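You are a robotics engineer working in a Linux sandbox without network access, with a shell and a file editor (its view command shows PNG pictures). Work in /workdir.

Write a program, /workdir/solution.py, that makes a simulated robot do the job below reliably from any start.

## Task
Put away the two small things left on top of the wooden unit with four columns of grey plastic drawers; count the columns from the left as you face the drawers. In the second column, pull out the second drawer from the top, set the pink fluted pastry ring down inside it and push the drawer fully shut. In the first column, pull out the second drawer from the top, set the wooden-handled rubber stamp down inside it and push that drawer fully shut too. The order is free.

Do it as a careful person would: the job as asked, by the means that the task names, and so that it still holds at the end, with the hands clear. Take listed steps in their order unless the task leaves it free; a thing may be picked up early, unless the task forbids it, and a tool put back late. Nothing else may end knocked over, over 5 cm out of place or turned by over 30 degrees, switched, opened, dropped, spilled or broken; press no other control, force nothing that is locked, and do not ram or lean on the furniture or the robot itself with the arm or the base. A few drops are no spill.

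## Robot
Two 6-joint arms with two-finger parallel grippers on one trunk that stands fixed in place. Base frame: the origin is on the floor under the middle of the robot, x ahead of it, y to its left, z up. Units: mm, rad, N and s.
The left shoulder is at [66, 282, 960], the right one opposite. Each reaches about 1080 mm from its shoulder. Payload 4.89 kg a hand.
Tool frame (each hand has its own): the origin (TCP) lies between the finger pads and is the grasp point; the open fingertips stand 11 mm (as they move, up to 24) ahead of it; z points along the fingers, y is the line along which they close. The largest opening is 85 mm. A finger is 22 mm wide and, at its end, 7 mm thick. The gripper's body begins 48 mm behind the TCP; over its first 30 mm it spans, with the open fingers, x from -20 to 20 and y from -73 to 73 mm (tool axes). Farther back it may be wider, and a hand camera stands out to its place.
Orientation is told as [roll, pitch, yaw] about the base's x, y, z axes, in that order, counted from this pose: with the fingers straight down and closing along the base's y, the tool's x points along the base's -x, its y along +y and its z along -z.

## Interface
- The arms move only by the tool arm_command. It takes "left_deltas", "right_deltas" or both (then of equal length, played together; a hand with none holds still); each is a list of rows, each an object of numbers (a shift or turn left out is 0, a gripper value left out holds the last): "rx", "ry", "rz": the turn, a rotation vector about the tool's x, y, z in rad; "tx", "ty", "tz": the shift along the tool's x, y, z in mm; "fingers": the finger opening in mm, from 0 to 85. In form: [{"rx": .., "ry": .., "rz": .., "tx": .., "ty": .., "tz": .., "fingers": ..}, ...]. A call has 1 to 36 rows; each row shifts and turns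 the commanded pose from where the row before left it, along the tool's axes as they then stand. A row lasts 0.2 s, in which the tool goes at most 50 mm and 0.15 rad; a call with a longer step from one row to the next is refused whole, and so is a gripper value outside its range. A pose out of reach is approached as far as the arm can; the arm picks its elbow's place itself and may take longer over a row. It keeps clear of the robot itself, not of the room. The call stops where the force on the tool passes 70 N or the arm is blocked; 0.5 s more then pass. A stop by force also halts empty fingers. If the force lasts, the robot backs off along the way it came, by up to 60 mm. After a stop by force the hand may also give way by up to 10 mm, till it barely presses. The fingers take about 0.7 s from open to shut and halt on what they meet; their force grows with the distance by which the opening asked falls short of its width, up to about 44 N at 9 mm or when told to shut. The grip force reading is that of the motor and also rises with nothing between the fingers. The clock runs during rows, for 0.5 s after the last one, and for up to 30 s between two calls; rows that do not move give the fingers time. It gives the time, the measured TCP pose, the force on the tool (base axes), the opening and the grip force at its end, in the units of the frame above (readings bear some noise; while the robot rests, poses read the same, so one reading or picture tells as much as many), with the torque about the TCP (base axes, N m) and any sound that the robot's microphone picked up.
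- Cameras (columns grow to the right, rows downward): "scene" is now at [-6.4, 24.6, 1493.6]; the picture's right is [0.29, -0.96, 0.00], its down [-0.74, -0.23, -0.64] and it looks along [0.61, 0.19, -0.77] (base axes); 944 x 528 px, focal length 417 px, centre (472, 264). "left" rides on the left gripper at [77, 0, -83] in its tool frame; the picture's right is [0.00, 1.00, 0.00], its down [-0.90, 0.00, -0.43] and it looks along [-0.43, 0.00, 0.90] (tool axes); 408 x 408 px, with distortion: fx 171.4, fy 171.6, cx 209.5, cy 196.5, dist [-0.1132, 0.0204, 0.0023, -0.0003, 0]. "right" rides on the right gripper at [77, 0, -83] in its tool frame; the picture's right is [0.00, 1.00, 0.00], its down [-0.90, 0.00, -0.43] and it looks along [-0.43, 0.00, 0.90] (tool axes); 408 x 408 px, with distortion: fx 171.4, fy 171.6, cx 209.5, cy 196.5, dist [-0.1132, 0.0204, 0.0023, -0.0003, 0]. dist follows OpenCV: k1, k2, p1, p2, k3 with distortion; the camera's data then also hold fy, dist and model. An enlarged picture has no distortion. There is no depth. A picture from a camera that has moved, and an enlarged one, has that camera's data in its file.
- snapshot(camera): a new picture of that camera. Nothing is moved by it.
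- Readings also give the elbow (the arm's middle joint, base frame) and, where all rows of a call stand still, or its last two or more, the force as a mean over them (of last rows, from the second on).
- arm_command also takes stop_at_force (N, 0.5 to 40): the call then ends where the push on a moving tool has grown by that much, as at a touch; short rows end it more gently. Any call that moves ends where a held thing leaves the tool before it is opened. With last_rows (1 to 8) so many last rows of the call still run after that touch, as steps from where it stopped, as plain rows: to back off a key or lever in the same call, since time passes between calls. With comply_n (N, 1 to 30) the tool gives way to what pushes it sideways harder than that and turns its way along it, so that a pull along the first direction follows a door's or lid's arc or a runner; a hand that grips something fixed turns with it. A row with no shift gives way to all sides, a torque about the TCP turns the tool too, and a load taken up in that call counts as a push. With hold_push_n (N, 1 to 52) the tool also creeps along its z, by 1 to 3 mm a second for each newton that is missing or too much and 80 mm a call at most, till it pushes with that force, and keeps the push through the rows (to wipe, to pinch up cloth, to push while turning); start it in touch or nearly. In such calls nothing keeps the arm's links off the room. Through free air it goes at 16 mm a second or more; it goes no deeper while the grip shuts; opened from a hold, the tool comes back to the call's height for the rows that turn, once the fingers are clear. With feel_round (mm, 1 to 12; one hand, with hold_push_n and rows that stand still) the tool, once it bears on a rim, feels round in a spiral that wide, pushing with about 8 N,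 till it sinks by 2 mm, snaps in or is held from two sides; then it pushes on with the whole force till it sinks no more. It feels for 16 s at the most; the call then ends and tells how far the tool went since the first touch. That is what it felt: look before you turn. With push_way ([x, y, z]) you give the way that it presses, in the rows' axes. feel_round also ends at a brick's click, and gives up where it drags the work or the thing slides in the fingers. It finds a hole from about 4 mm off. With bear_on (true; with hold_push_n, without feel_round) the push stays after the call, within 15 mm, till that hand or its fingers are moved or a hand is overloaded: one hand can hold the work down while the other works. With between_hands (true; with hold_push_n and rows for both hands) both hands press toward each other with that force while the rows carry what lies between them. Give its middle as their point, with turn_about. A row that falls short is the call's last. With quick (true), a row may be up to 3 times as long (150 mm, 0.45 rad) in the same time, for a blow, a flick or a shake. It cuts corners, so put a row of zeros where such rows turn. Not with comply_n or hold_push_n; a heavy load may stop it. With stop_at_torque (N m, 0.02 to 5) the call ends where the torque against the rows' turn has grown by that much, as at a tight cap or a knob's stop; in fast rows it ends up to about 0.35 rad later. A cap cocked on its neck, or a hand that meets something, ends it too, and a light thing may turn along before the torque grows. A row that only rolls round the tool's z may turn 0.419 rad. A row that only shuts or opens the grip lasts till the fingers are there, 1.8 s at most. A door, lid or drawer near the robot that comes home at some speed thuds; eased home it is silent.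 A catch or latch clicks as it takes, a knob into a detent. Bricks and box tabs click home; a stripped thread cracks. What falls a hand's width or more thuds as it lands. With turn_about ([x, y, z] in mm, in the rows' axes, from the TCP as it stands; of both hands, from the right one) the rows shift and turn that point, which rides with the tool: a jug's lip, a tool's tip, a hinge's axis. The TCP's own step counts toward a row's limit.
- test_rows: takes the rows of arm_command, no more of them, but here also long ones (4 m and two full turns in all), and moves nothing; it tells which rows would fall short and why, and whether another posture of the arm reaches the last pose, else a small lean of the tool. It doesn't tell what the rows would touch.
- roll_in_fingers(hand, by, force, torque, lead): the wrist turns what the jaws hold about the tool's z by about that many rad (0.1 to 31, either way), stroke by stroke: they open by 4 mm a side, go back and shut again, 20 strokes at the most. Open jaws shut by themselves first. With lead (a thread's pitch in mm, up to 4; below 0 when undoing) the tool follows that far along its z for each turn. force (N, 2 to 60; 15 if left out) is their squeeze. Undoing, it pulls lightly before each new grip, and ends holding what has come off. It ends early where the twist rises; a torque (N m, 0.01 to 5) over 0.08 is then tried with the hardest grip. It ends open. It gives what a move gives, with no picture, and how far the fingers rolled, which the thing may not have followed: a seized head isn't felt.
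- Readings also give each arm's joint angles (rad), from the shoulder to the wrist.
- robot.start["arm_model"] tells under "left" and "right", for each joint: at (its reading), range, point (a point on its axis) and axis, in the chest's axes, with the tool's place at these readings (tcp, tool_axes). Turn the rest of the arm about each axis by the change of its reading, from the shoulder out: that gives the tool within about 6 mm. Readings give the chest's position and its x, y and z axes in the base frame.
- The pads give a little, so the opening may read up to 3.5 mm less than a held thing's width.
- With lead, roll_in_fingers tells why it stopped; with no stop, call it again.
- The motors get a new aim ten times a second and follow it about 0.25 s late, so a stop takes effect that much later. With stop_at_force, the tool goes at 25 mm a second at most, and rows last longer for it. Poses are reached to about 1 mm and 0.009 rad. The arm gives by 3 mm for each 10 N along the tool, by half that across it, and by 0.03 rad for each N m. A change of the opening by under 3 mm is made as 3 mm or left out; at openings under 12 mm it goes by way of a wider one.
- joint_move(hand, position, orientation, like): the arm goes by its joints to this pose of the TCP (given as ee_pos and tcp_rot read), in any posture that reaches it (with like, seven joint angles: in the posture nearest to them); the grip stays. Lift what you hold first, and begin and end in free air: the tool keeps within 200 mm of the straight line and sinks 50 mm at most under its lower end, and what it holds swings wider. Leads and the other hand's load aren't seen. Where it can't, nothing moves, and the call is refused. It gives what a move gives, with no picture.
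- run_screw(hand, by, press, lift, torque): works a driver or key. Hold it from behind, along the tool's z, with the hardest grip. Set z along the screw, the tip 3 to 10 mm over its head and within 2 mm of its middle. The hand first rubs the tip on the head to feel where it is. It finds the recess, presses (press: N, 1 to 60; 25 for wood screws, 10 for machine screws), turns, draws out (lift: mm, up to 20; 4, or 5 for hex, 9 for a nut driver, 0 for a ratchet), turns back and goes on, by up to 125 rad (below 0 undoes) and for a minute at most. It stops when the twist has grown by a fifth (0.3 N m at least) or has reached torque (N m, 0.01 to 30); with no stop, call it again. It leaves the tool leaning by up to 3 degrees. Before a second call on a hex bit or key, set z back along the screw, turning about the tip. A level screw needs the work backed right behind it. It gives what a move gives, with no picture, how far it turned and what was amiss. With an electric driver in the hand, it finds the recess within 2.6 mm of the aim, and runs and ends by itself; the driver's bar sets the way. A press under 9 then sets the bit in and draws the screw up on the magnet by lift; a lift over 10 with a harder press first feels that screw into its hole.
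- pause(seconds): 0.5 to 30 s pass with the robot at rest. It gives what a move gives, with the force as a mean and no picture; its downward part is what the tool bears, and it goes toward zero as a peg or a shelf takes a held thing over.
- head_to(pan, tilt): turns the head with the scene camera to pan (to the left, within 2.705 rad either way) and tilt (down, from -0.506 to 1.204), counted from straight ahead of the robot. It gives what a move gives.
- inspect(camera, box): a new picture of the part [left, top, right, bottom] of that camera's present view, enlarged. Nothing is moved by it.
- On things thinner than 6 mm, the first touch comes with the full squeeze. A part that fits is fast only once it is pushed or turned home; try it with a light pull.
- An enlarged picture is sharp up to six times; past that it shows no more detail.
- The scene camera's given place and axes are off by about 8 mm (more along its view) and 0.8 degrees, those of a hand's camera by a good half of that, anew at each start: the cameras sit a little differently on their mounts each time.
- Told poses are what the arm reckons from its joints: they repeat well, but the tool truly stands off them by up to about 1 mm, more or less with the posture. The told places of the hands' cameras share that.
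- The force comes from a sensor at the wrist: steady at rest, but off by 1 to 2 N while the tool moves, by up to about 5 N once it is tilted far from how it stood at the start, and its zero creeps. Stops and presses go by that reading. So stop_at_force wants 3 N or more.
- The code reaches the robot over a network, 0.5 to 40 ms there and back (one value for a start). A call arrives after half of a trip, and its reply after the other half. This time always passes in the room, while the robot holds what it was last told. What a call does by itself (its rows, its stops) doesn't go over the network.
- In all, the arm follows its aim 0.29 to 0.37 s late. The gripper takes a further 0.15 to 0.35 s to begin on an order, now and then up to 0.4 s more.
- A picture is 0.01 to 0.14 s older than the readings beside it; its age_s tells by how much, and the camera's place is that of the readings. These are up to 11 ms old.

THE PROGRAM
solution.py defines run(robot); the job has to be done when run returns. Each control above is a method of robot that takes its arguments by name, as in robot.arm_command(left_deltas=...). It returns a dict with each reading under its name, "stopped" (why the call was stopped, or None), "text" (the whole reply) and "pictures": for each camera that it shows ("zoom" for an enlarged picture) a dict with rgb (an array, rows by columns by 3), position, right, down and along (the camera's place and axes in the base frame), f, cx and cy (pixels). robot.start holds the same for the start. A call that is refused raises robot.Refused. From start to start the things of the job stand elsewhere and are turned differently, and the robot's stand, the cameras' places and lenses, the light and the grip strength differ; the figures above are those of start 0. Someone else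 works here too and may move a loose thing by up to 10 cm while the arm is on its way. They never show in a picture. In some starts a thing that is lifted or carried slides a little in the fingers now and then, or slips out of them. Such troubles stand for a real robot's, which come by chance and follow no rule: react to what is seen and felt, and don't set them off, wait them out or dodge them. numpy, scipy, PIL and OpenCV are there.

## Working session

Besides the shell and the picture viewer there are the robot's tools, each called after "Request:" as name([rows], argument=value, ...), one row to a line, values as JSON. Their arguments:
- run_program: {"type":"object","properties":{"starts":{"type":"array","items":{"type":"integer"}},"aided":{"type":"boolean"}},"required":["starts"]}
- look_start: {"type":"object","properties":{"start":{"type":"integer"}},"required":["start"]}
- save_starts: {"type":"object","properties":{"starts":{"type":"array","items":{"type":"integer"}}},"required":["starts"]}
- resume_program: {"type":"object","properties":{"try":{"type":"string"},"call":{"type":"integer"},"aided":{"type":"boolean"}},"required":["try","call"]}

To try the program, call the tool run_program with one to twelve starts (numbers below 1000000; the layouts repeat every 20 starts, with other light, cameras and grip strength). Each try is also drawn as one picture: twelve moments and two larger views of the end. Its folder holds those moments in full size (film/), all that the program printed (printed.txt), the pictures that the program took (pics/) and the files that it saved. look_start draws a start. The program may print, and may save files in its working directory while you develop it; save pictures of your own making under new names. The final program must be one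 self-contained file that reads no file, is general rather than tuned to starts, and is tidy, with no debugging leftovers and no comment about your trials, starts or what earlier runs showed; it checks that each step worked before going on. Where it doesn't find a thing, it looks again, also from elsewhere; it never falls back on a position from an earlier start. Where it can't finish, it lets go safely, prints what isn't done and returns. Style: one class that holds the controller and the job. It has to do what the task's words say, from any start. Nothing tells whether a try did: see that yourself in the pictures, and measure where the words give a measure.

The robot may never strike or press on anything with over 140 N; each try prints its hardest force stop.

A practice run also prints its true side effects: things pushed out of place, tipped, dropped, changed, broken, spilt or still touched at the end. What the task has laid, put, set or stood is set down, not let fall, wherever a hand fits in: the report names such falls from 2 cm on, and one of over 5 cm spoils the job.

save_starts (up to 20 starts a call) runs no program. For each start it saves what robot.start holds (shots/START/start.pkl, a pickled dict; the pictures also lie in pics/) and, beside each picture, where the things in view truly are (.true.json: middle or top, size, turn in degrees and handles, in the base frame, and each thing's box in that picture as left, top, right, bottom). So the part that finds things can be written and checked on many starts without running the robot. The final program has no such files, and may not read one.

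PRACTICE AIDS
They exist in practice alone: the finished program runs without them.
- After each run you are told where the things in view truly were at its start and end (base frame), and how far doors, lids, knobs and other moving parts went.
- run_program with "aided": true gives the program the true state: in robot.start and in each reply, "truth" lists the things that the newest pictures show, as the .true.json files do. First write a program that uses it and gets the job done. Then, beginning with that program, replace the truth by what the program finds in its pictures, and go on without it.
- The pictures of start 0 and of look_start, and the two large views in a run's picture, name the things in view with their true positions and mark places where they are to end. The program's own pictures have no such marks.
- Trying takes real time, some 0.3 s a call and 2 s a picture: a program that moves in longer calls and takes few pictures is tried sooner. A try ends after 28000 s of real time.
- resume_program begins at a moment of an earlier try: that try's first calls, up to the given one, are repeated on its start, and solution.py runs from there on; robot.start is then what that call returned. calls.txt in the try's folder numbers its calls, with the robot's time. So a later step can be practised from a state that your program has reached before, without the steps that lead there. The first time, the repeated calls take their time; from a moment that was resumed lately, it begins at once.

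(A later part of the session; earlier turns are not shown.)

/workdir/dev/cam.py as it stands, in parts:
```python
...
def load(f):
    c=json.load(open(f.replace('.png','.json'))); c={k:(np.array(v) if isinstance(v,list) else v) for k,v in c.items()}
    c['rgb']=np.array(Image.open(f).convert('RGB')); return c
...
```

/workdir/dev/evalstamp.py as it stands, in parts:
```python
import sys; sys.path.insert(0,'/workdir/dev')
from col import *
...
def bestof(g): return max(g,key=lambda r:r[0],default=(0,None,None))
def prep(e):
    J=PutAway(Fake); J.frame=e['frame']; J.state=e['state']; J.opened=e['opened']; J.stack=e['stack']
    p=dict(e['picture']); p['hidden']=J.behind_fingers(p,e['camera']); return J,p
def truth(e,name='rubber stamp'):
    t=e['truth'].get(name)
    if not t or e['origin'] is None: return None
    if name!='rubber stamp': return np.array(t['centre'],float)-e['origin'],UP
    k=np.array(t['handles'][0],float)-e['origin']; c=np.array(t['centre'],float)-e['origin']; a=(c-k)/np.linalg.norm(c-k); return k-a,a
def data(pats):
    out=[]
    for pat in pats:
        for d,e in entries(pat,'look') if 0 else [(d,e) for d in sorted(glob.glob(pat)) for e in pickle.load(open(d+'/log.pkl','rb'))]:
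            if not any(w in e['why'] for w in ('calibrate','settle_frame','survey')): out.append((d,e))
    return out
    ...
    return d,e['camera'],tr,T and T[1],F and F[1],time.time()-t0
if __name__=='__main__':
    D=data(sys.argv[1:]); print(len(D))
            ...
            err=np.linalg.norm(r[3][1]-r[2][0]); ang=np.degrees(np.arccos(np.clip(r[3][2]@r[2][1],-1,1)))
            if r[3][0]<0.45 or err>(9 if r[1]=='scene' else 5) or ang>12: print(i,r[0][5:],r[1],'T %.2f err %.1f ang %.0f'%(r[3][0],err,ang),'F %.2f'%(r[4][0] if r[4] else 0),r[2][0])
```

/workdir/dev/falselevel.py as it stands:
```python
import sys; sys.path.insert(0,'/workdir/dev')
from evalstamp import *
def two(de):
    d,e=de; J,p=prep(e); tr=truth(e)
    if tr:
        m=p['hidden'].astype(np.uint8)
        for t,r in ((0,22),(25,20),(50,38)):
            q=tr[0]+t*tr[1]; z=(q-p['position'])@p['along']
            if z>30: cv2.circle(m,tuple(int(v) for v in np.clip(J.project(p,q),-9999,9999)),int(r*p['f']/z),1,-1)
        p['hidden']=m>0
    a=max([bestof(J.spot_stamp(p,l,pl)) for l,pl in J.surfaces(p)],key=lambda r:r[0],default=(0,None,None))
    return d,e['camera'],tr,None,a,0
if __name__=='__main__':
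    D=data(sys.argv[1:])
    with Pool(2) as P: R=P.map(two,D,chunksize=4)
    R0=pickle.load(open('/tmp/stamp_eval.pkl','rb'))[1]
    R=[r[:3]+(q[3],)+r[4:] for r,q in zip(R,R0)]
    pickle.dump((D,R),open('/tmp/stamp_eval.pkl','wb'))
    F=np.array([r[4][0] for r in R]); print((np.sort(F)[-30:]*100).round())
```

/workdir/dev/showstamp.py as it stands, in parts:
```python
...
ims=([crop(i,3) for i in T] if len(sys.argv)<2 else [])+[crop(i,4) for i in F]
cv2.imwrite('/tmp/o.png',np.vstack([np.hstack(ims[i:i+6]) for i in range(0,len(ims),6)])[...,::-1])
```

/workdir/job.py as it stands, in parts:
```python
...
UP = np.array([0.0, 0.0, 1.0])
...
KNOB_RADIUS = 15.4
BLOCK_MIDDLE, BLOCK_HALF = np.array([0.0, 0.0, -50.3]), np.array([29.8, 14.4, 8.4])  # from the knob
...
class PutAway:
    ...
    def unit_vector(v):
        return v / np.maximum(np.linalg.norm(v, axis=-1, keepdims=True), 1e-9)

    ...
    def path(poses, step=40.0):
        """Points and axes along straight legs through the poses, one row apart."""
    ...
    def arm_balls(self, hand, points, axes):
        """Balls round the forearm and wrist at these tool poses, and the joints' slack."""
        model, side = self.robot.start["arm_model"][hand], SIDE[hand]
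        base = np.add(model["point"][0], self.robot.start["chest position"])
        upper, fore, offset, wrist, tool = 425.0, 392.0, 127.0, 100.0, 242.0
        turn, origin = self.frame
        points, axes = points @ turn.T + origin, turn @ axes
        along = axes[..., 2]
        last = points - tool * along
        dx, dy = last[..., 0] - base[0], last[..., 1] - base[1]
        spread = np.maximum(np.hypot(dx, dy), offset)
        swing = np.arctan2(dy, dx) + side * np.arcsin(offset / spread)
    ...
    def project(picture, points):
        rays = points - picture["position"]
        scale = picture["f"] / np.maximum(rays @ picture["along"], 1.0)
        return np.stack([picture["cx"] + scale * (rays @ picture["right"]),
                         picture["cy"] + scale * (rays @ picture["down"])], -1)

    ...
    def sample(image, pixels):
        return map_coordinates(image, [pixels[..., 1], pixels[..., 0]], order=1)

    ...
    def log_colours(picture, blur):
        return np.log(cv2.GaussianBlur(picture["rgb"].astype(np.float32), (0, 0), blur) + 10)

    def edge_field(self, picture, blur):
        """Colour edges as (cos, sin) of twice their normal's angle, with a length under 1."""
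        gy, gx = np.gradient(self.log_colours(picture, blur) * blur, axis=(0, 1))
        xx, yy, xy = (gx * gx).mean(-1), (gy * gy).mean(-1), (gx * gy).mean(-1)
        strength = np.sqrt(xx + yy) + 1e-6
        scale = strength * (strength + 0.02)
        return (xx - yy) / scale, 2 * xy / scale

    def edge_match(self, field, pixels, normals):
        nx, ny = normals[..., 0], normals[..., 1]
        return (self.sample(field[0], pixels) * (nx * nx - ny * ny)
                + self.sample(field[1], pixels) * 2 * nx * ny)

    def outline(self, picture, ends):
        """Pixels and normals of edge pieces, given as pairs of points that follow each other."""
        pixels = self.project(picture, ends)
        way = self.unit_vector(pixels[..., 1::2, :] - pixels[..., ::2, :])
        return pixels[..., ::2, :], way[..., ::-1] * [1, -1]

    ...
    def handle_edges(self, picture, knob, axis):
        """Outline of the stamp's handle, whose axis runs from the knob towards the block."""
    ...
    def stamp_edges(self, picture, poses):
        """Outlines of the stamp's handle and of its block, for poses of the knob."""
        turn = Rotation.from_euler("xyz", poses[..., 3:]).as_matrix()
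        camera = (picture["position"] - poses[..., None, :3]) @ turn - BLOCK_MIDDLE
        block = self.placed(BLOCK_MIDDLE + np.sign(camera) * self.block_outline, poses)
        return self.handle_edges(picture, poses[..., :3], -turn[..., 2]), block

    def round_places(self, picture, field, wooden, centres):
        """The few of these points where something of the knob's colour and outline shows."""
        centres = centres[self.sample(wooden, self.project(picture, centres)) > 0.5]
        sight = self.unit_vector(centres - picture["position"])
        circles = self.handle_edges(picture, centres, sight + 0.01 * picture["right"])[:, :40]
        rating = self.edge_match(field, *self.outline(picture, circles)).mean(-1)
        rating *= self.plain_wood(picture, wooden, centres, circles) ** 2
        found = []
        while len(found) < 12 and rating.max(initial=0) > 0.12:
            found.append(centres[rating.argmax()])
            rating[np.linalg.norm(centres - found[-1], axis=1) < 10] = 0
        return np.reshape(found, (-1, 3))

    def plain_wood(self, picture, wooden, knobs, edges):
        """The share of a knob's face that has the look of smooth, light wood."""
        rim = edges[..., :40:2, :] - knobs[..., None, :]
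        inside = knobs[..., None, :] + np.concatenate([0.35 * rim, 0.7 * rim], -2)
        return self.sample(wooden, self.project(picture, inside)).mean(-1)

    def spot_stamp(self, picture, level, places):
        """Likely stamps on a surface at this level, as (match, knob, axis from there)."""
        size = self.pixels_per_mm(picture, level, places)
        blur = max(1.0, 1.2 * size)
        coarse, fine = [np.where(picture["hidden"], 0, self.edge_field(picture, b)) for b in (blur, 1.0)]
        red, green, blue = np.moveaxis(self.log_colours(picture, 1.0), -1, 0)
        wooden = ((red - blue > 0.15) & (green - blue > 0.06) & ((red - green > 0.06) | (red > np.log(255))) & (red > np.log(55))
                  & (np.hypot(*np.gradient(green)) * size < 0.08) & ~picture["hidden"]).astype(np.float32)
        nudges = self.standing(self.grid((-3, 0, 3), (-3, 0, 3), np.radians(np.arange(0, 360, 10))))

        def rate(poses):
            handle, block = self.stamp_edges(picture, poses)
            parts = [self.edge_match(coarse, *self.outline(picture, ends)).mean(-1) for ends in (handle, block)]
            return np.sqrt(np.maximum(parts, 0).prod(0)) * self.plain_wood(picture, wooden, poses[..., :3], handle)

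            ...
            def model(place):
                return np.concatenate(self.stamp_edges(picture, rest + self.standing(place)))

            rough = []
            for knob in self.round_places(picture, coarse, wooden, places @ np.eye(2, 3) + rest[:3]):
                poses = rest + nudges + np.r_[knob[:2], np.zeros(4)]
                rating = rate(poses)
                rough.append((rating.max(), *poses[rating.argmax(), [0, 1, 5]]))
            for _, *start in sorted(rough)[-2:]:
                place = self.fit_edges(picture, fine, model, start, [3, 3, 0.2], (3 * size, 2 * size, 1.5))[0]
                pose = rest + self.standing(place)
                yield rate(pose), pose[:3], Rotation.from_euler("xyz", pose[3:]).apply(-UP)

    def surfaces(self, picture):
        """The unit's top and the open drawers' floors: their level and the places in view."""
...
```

```bash
cd /workdir && cat > /tmp/a.py <<'EOF'
import sys; sys.path.insert(0,'/workdir/dev')
from evalstamp import *
ims=[]
for d,e in data(['runs/010_start22']):
    tr=truth(e)
    if tr and tr[0][2]<600:
        J,p=prep(e); c=J.project(p,tr[0]+25*tr[1]); z=(tr[0]-p['position'])@p['along']; half=60*p['f']/z; sc=115/half
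        if not (0<c[0]<p['rgb'].shape[1] and 0<c[1]<p['rgb'].shape[0]): continue
        M=np.array([[sc,0,115-sc*c[0]],[0,sc,115-sc*c[1]]]); im=cv2.warpAffine(p['rgb'],M,(230,230),flags=cv2.INTER_CUBIC)
        a=bestof(r for l,pl in J.surfaces(p) for r in J.spot_stamp(p,l,pl))
        if a[1] is not None:
            px=J.project(p,J.handle_edges(p,a[1],a[2])[::2])
            for u,v in (px-c)*sc+115: cv2.circle(im,(int(round(u)),int(round(v))),1,(0,0,255),-1)
        cv2.putText(im,f'{a[0]:.2f} {e["camera"][0]} x{sc:.1f} t{e["truth"]["rubber stamp"]["tilt"]}',(2,14),0,.5,(255,0,0),1); ims.append(im)
ims=ims[:3]+ims[6:9]+ims[-6:]
cv2.imwrite('/tmp/o.png',np.vstack([np.hstack(ims[i:i+6]) for i in range(0,len(ims),6)])[...,::-1])
EOF
python /tmp/a.py
```

```text
(no output)
```

View /tmp/o.png

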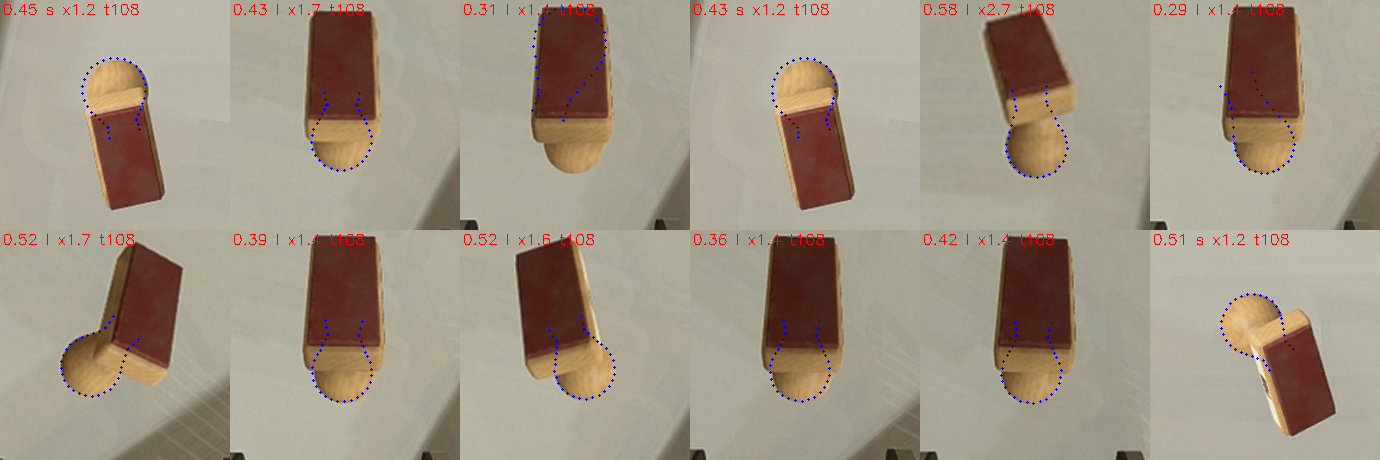

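```bash
cd /workdir && cp job.py dev/job_v3.py && python - <<'EOF'
s=open('job.py').read()
def rep(a,b):
    global s
    assert s.count(a)==1,(s.count(a),a)
    s=s.replace(a,b)
rep('''    def round_places(''','''    def covered(self, picture, poses, ends):
        """Which of the stamp's edge pieces lie behind its own knob or block."""
        turn = Rotation.from_euler("xyz", poses[..., 3:]).as_matrix()
        points = (ends[..., ::2, :] - poses[..., None, :3]) @ turn
        rays = self.unit_vector(picture["position"] - ends[..., ::2, :]) @ turn + 1e-9
        nearest = points - rays * np.minimum((points * rays).sum(-1, keepdims=True), 0)
        middle, half = (BLOCK_MIDDLE - points) / rays, (BLOCK_HALF - 0.5) / abs(rays)
        in_block = np.maximum((middle - half).max(-1), 0) < (middle + half).min(-1)
        return in_block | (np.linalg.norm(nearest, axis=-1) < KNOB_RADIUS - 0.5)

    def round_places(''')
rep('''            parts = [self.edge_match(coarse, *self.outline(picture, ends)).mean(-1) for ends in (handle, block)]
''','''            parts = [np.where(self.covered(picture, poses, ends), 0.4,
                              self.edge_match(coarse, *self.outline(picture, ends))).mean(-1)
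                     for ends in (handle, block)]
''')
open('job.py','w').write(s)
EOF
export OMP_NUM_THREADS=1 OPENBLAS_NUM_THREADS=1; P="runs/007* runs/008* runs/010_start2[026]"; set -f; python dev/evalstamp.py $P; python dev/falselevel.py $P
```

```text
201
true 144 [23. 25. 28. 39. 45. 47. 48. 48. 49. 49. 49. 49. 49. 49. 50. 50. 50. 50. 50. 51. 51. 51. 52. 52. 52.] median 0.6020659981387214
false 201 [38. 39. 39. 39. 39. 39. 39. 39. 39. 39. 39. 39. 39. 40. 41. 41. 42. 42. 42. 43. 43. 44. 46. 49. 51.] 0.334521862117266
time 1.4153961613403625
53 008_start24 scene T 0.28 err 13.3 ang 60 F 0.25 [-197.   61.  508.]
61 008_start24 left T 0.45 err 1.9 ang 21 F 0.38 [134. -40. 728.]
74 008_start24 left T 0.39 err 7.8 ang 7 F 0.00 [ -47.3 -103.7  508. ]
89 008_start24 left T 0.52 err 5.2 ang 4 F 0.29 [126.8 -52.6 728. ]
110 008_start31 left T 0.71 err 5.1 ang 3 F 0.25 [-191.9  -60.7  506.7]
159 010_start22 left T 0.23 err 3.7 ang 15 F 0.35 [-52.1  64.2 506.7]
189 010_start26 right T 0.25 err 61.7 ang 89 F 0.35 [  60. -129.  774.]
[36. 36. 36. 37. 37. 37. 37. 37. 37. 37. 37. 38. 38. 38. 38. 38. 38. 38. 39. 39. 39. 39. 39. 39. 40. 40. 40. 43. 44. 47.]
```

```bash
cd /workdir && python dev/showstamp.py f
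```

```text
(no output)
```

View /tmp/o.png

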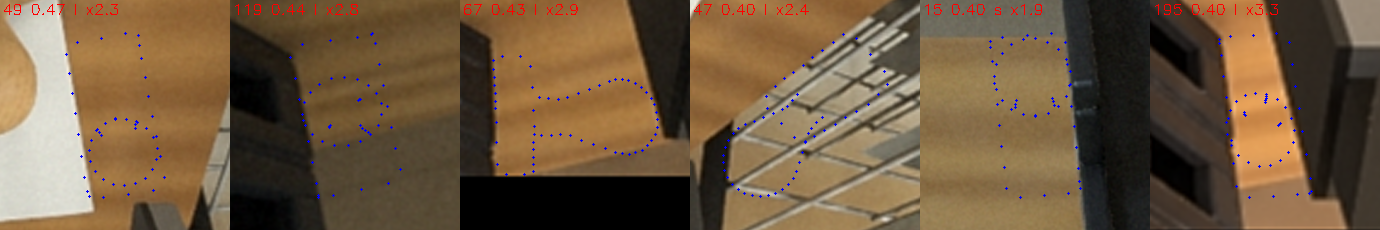

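```bash
cd /workdir && python - <<'EOF'
s=open('job.py').read()
def rep(a,b):
    global s
    assert s.count(a)==1,(s.count(a),a)
    s=s.replace(a,b)
rep('''        coarse, fine = [np.where(picture["hidden"], 0, self.edge_field(picture, b)) for b in (blur, 1.0)]
''','''        coarse, fine = [np.where(picture["hidden"], 0, self.edge_field(picture, b)) for b in (blur, 1.0)]
        coarse -= [cv2.GaussianBlur(part, (0, 0), 7 * size) for part in coarse]   # cancels wood grain
''')
rep("np.where(self.covered(picture, poses, ends), 0.4,","np.where(self.covered(picture, poses, ends), 0.25,")
open('job.py','w').write(s)
EOF
export OMP_NUM_THREADS=1 OPENBLAS_NUM_THREADS=1; P="runs/007* runs/008* runs/010_start2[026]"; set -f; sed -i 's/r\[3\]\[0\]<0.45/r[3][0]<0.33/' dev/evalstamp.py; python dev/evalstamp.py $P; python dev/falselevel.py $P
```

```text
201
true 144 [14. 14. 15. 19. 21. 23. 25. 25. 26. 26. 26. 27. 28. 28. 28. 29. 29. 29. 30. 30. 31. 31. 31. 31. 31.] median 0.37273964469481313
false 201 [28. 28. 28. 29. 29. 29. 29. 29. 29. 29. 29. 30. 30. 30. 30. 30. 30. 30. 31. 31. 31. 31. 32. 32. 33.] 0.22817006253436856
time 1.4831411755500148
9 007_start3 scene T 0.33 err 1.6 ang 0 F 0.27 [ 142. -109.  774.]
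15 007_start4 scene T 0.32 err 0.3 ang 0 F 0.31 [ 64. -56. 774.]
41 008_start24 left T 0.29 err 2.5 ang 0 F 0.17 [109. -87. 774.]
44 008_start24 left T 0.23 err 3.8 ang 0 F 0.23 [147.  75. 774.]
46 008_start24 left T 0.33 err 1.7 ang 0 F 0.23 [147.  75. 774.]
48 008_start24 left T 0.28 err 7.5 ang 36 F 0.26 [147.  75. 774.]
50 008_start24 left T 0.33 err 1.1 ang 2 F 0.17 [-197.   61.  508.]
53 008_start24 scene T 0.15 err 46.8 ang 52 F 0.15 [-197.   61.  508.]
58 008_start24 left T 0.29 err 1.3 ang 1 F 0.25 [134. -40. 728.]
60 008_start24 left T 0.31 err 4.4 ang 3 F 0.26 [134. -40. 728.]
63 008_start24 left T 0.31 err 2.0 ang 1 F 0.19 [134. -40. 728.]
68 008_start24 left T 0.28 err 3.1 ang 2 F 0.23 [138.4 -90.9 728. ]
74 008_start24 left T 0.19 err 2.3 ang 27 F 0.00 [ -47.3 -103.7  508. ]
78 008_start24 left T 0.26 err 4.2 ang 2 F 0.24 [124.6 -16.2 728. ]
80 008_start24 left T 0.25 err 2.2 ang 2 F 0.23 [124.6 -16.2 728. ]
82 008_start24 left T 0.30 err 4.2 ang 1 F 0.25 [124.6 -16.2 728. ]
87 008_start24 left T 0.32 err 2.1 ang 3 F 0.25 [126.8 -52.6 728. ]
88 008_start24 left T 0.26 err 2.2 ang 3 F 0.20 [126.8 -52.6 728. ]
89 008_start24 left T 0.31 err 3.0 ang 1 F 0.29 [126.8 -52.6 728. ]
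97 008_start31 left T 0.32 err 2.4 ang 0 F 0.21 [  67. -126.  774.]
102 008_start31 left T 0.32 err 2.0 ang 2 F 0.22 [172.1 -15.5 769.8]
107 008_start31 left T 0.32 err 2.7 ang 4 F 0.22 [123.6  78.9 728. ]
109 008_start31 left T 0.32 err 2.1 ang 1 F 0.23 [123.6  78.9 728. ]
110 008_start31 left T 0.45 err 5.1 ang 3 F 0.16 [-191.9  -60.7  506.7]
121 008_start37 left T 0.31 err 2.5 ang 0 F 0.24 [153. -16. 774.]
123 008_start37 left T 0.28 err 1.5 ang 0 F 0.23 [153. -16. 774.]
124 008_start37 left T 0.27 err 5.6 ang 36 F 0.22 [153. -16. 774.]
125 008_start37 left T 0.25 err 3.3 ang 2 F 0.24 [ 137.3 -115.7  728. ]
127 008_start37 left T 0.21 err 4.2 ang 5 F 0.20 [ 137.3 -115.7  728. ]
129 008_start37 left T 0.32 err 1.1 ang 1 F 0.30 [ 137.3 -115.7  728. ]
130 008_start37 left T 0.26 err 4.6 ang 6 F 0.18 [ 137.3 -115.7  728. ]
158 010_start22 left T 0.30 err 3.5 ang 0 F 0.28 [ 230. -107.  774.]
159 010_start22 left T 0.14 err 4.3 ang 1 F 0.25 [-52.1  64.2 506.7]
189 010_start26 right T 0.14 err 61.7 ang 89 F 0.23 [  60. -129.  774.]
194 010_start26 scene T 0.33 err 3.4 ang 0 F 0.26 [  60. -129.  774.]
195 010_start26 left T 0.32 err 1.4 ang 0 F 0.25 [  60. -129.  774.]
196 010_start26 left T 0.29 err 1.5 ang 0 F 0.23 [  50. -121.  774.]
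199 010_start26 left T 0.31 err 1.2 ang 0 F 0.23 [  8. -77. 774.]
[27. 27. 27. 27. 27. 28. 28. 28. 28. 28. 28. 29. 29. 29. 29. 29. 29. 29. 30. 30. 30. 30. 30. 30. 30. 31. 31. 31. 31. 33.]
```

```bash
cd /workdir && sed -i '/cancels wood grain/d; s/self.covered(picture, poses, ends), 0.25,/self.covered(picture, poses, ends), 0.35,/' job.py && cat > dev/cands.py <<'EOF'
import sys; sys.path.insert(0,'/workdir/dev')
from evalstamp import *
src=open('/workdir/job.py').read().replace('yield rate(pose), pose[:3], Rotation.from_euler("xyz", pose[3:]).apply(-UP)','yield rate(pose), pose, size').replace('sorted(rough)[-2:]','sorted(rough)[-3:]')
ns={}; exec(src,ns)
def get(de):
    d,e=de; J,p=prep(e); J.__class__=ns['PutAway']; tr=truth(e); out=[]
    for l,pl in J.surfaces(p):
        for m,pose,size in J.spot_stamp(p,l,pl):
            ax=Rotation.from_euler('xyz',pose[3:]).apply(-UP); kind='F'
            if tr:
                if np.linalg.norm(pose[:3]-tr[0])<10 and ax@tr[1]>0.97: kind='T'
                elif np.linalg.norm(pose[:3]-tr[0])<10: kind='N'
                else:
                    a=J.project(p,np.array([pose[:3],pose[:3]+50*ax])); b=J.project(p,np.array([tr[0],tr[0]+50*tr[1]]))
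                    if np.linalg.norm(a[:,None]-b[None],axis=-1).min()<30*p['f']/np.linalg.norm(tr[0]-p['position']): kind='W'
            if m>0.15 or kind=='T': out.append((kind,m,pose,size))
    return out
if __name__=='__main__':
    D=data(['runs/00[678]*','runs/010*'])
    with Pool(2) as P: C=P.map(get,D,chunksize=4)
    pickle.dump((D,C),open('/tmp/cands.pkl','wb')); print(len(D),sum(map(len,C)))
EOF
export OMP_NUM_THREADS=1 OPENBLAS_NUM_THREADS=1; time python dev/cands.py
cat > dev/ratings.py <<'EOF'
import sys; sys.path.insert(0,'/workdir/dev')
from evalstamp import *
np.set_printoptions(precision=2)
D,C=pickle.load(open('/tmp/cands.pkl','rb'))
def field(J,p,blur,soft,chroma):
    c=J.log_colours(p,blur)
    if chroma: c=c+chroma*(c-c.mean(-1,keepdims=True))
    gy,gx=np.gradient(c*blur,axis=(0,1)); xx,yy,xy=(gx*gx).mean(-1),(gy*gy).mean(-1),(gx*gy).mean(-1)
    s=np.sqrt(xx+yy)+1e-6; sc=s*(s+soft); return np.where(p['hidden'],0,((xx-yy)/sc,2*xy/sc))
V=[(b,s,c,pw,cv) for b in (0.8,1.2) for s,c in ((0.02,0),(0.04,0),(0.04,2),(0.07,2),(0.07,4)) for pw in (1,3) for cv in ('none','skip')]
def f(a):
    (d,e),cs=a; J,p=prep(e); out=[]; F={}
    r,g,b=np.moveaxis(J.log_colours(p,1.0),-1,0)
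    for kind,m,pose,size in cs:
        wooden=((r-b>0.15)&(g-b>0.06)&((r-g>0.06)|(r>np.log(255)))&(r>np.log(55))&(np.hypot(*np.gradient(g))*size<0.08)&~p['hidden']).astype(np.float32)
        E=J.stamp_edges(p,pose); pw_=J.plain_wood(p,wooden,pose[:3],E[0]); cov=[J.covered(p,pose,x) for x in E]; O=[J.outline(p,x) for x in E]; row=[]
        for bl,s,c,pw,cv in V:
            key=(max(1,bl*size),s,c)
            if key not in F: F[key]=field(J,p,*key)
            parts=[]
            for o,h in zip(O,cov):
                mm=J.edge_match(F[key],*o)
                if pw>1:
                    L=np.hypot(J.sample(F[key][0],o[0]),J.sample(F[key][1],o[0]))+1e-6; mm=L*np.maximum(mm/L,0)**pw
                parts.append(max(mm.mean() if cv=='none' else (mm*~h).sum()/((~h).sum()*0.6+0.4*len(h)),0))
            row.append(np.sqrt(parts[0]*parts[1])*pw_)
        out.append((kind,row))
    return out
with Pool(2) as P: S=P.map(f,list(zip(D,C)),chunksize=4)
for i,v in enumerate(V):
    best=lambda k:np.array([max([r[i] for kk,r in s if kk==k],default=0) for s in S])
    T,F,W=best('T'),best('F'),best('W'); t=T[T>0]; Fs=np.sort(F)
    print(v,'T5%% %.2f T15%% %.2f med %.2f | F max %.2f 5th %.2f | missed at Fmax %d, at 5th %d of %d | wrong wins %d'%(*np.percentile(t,[5,15,50]),Fs[-1],Fs[-5],(t<Fs[-1]).sum(),(t<Fs[-5]).sum(),len(t),((W>T)&(T>0)).sum()))
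EOF
time python dev/ratings.py
```

```text
277 3653
(0.8, 0.02, 0, 1, 'none') T5% 0.37 T15% 0.46 med 0.57 | F max 0.42 5th 0.35 | missed at Fmax 15, at 5th 7 of 181 | wrong wins 7
(0.8, 0.02, 0, 1, 'skip') T5% 0.47 T15% 0.50 med 0.59 | F max 0.42 5th 0.37 | missed at Fmax 6, at 5th 3 of 181 | wrong wins 2
(0.8, 0.02, 0, 3, 'none') T5% 0.42 T15% 0.47 med 0.55 | F max 0.38 5th 0.34 | missed at Fmax 4, at 5th 3 of 181 | wrong wins 6
(0.8, 0.02, 0, 3, 'skip') T5% 0.43 T15% 0.48 med 0.56 | F max 0.38 5th 0.34 | missed at Fmax 4, at 5th 3 of 181 | wrong wins 1
(0.8, 0.04, 0, 1, 'none') T5% 0.30 T15% 0.39 med 0.49 | F max 0.37 5th 0.30 | missed at Fmax 16, at 5th 8 of 181 | wrong wins 7
(0.8, 0.04, 0, 1, 'skip') T5% 0.38 T15% 0.42 med 0.51 | F max 0.37 5th 0.31 | missed at Fmax 7, at 5th 3 of 181 | wrong wins 1
(0.8, 0.04, 0, 3, 'none') T5% 0.34 T15% 0.39 med 0.48 | F max 0.33 5th 0.29 | missed at Fmax 5, at 5th 4 of 181 | wrong wins 6
(0.8, 0.04, 0, 3, 'skip') T5% 0.36 T15% 0.40 med 0.48 | F max 0.33 5th 0.28 | missed at Fmax 6, at 5th 3 of 181 | wrong wins 0
(0.8, 0.04, 2, 1, 'none') T5% 0.37 T15% 0.45 med 0.55 | F max 0.40 5th 0.32 | missed at Fmax 15, at 5th 3 of 181 | wrong wins 6
(0.8, 0.04, 2, 1, 'skip') T5% 0.43 T15% 0.49 med 0.57 | F max 0.40 5th 0.34 | missed at Fmax 6, at 5th 3 of 181 | wrong wins 1
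(0.8, 0.04, 2, 3, 'none') T5% 0.41 T15% 0.45 med 0.54 | F max 0.36 5th 0.30 | missed at Fmax 5, at 5th 2 of 181 | wrong wins 4
(0.8, 0.04, 2, 3, 'skip') T5% 0.42 T15% 0.47 med 0.55 | F max 0.36 5th 0.30 | missed at Fmax 4, at 5th 2 of 181 | wrong wins 0
(0.8, 0.07, 2, 1, 'none') T5% 0.32 T15% 0.38 med 0.47 | F max 0.35 5th 0.29 | missed at Fmax 18, at 5th 5 of 181 | wrong wins 6
(0.8, 0.07, 2, 1, 'skip') T5% 0.38 T15% 0.41 med 0.49 | F max 0.35 5th 0.30 | missed at Fmax 7, at 5th 5 of 181 | wrong wins 1
(0.8, 0.07, 2, 3, 'none') T5% 0.34 T15% 0.38 med 0.47 | F max 0.31 5th 0.26 | missed at Fmax 7, at 5th 2 of 181 | wrong wins 5
(0.8, 0.07, 2, 3, 'skip') T5% 0.34 T15% 0.40 med 0.48 | F max 0.31 5th 0.25 | missed at Fmax 6, at 5th 2 of 181 | wrong wins 0
(0.8, 0.07, 4, 1, 'none') T5% 0.35 T15% 0.41 med 0.52 | F max 0.37 5th 0.30 | missed at Fmax 17, at 5th 5 of 181 | wrong wins 6
(0.8, 0.07, 4, 1, 'skip') T5% 0.41 T15% 0.45 med 0.54 | F max 0.37 5th 0.31 | missed at Fmax 7, at 5th 5 of 181 | wrong wins 1
(0.8, 0.07, 4, 3, 'none') T5% 0.37 T15% 0.41 med 0.51 | F max 0.34 5th 0.27 | missed at Fmax 6, at 5th 2 of 181 | wrong wins 5
(0.8, 0.07, 4, 3, 'skip') T5% 0.38 T15% 0.43 med 0.52 | F max 0.34 5th 0.28 | missed at Fmax 5, at 5th 2 of 181 | wrong wins 0
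(1.2, 0.02, 0, 1, 'none') T5% 0.39 T15% 0.46 med 0.58 | F max 0.40 5th 0.36 | missed at Fmax 12, at 5th 4 of 181 | wrong wins 7
(1.2, 0.02, 0, 1, 'skip') T5% 0.48 T15% 0.52 med 0.60 | F max 0.40 5th 0.37 | missed at Fmax 4, at 5th 3 of 181 | wrong wins 1
(1.2, 0.02, 0, 3, 'none') T5% 0.44 T15% 0.47 med 0.56 | F max 0.38 5th 0.35 | missed at Fmax 4, at 5th 3 of 181 | wrong wins 6
(1.2, 0.02, 0, 3, 'skip') T5% 0.44 T15% 0.48 med 0.57 | F max 0.39 5th 0.34 | missed at Fmax 4, at 5th 3 of 181 | wrong wins 2
(1.2, 0.04, 0, 1, 'none') T5% 0.33 T15% 0.40 med 0.50 | F max 0.35 5th 0.31 | missed at Fmax 15, at 5th 3 of 181 | wrong wins 6
(1.2, 0.04, 0, 1, 'skip') T5% 0.41 T15% 0.44 med 0.52 | F max 0.35 5th 0.31 | missed at Fmax 5, at 5th 3 of 181 | wrong wins 1
(1.2, 0.04, 0, 3, 'none') T5% 0.37 T15% 0.40 med 0.48 | F max 0.33 5th 0.29 | missed at Fmax 5, at 5th 3 of 181 | wrong wins 6
(1.2, 0.04, 0, 3, 'skip') T5% 0.38 T15% 0.42 med 0.49 | F max 0.33 5th 0.29 | missed at Fmax 4, at 5th 3 of 181 | wrong wins 2
(1.2, 0.04, 2, 1, 'none') T5% 0.40 T15% 0.45 med 0.56 | F max 0.39 5th 0.32 | missed at Fmax 8, at 5th 3 of 181 | wrong wins 6
(1.2, 0.04, 2, 1, 'skip') T5% 0.45 T15% 0.50 med 0.58 | F max 0.39 5th 0.34 | missed at Fmax 4, at 5th 2 of 181 | wrong wins 1
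(1.2, 0.04, 2, 3, 'none') T5% 0.41 T15% 0.46 med 0.55 | F max 0.36 5th 0.30 | missed at Fmax 4, at 5th 2 of 181 | wrong wins 5
(1.2, 0.04, 2, 3, 'skip') T5% 0.43 T15% 0.48 med 0.56 | F max 0.36 5th 0.30 | missed at Fmax 4, at 5th 2 of 181 | wrong wins 0
(1.2, 0.07, 2, 1, 'none') T5% 0.35 T15% 0.39 med 0.49 | F max 0.34 5th 0.29 | missed at Fmax 9, at 5th 4 of 181 | wrong wins 6
(1.2, 0.07, 2, 1, 'skip') T5% 0.38 T15% 0.42 med 0.51 | F max 0.34 5th 0.31 | missed at Fmax 6, at 5th 4 of 181 | wrong wins 1
(1.2, 0.07, 2, 3, 'none') T5% 0.35 T15% 0.39 med 0.48 | F max 0.32 5th 0.26 | missed at Fmax 5, at 5th 2 of 181 | wrong wins 5
(1.2, 0.07, 2, 3, 'skip') T5% 0.35 T15% 0.40 med 0.49 | F max 0.32 5th 0.26 | missed at Fmax 4, at 5th 2 of 181 | wrong wins 0
(1.2, 0.07, 4, 1, 'none') T5% 0.37 T15% 0.41 med 0.53 | F max 0.36 5th 0.31 | missed at Fmax 8, at 5th 4 of 181 | wrong wins 6
(1.2, 0.07, 4, 1, 'skip') T5% 0.41 T15% 0.46 med 0.55 | F max 0.36 5th 0.32 | missed at Fmax 6, at 5th 3 of 181 | wrong wins 1
(1.2, 0.07, 4, 3, 'none') T5% 0.37 T15% 0.43 med 0.52 | F max 0.34 5th 0.28 | missed at Fmax 4, at 5th 2 of 181 | wrong wins 5
(1.2, 0.07, 4, 3, 'skip') T5% 0.39 T15% 0.44 med 0.53 | F max 0.34 5th 0.28 | missed at Fmax 4, at 5th 2 of 181 | wrong wins 0
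real	2m54.568s
user	5m28.391s
sys	0m4.303s

real	0m51.663s
user	1m31.709s
sys	0m4.943s
```

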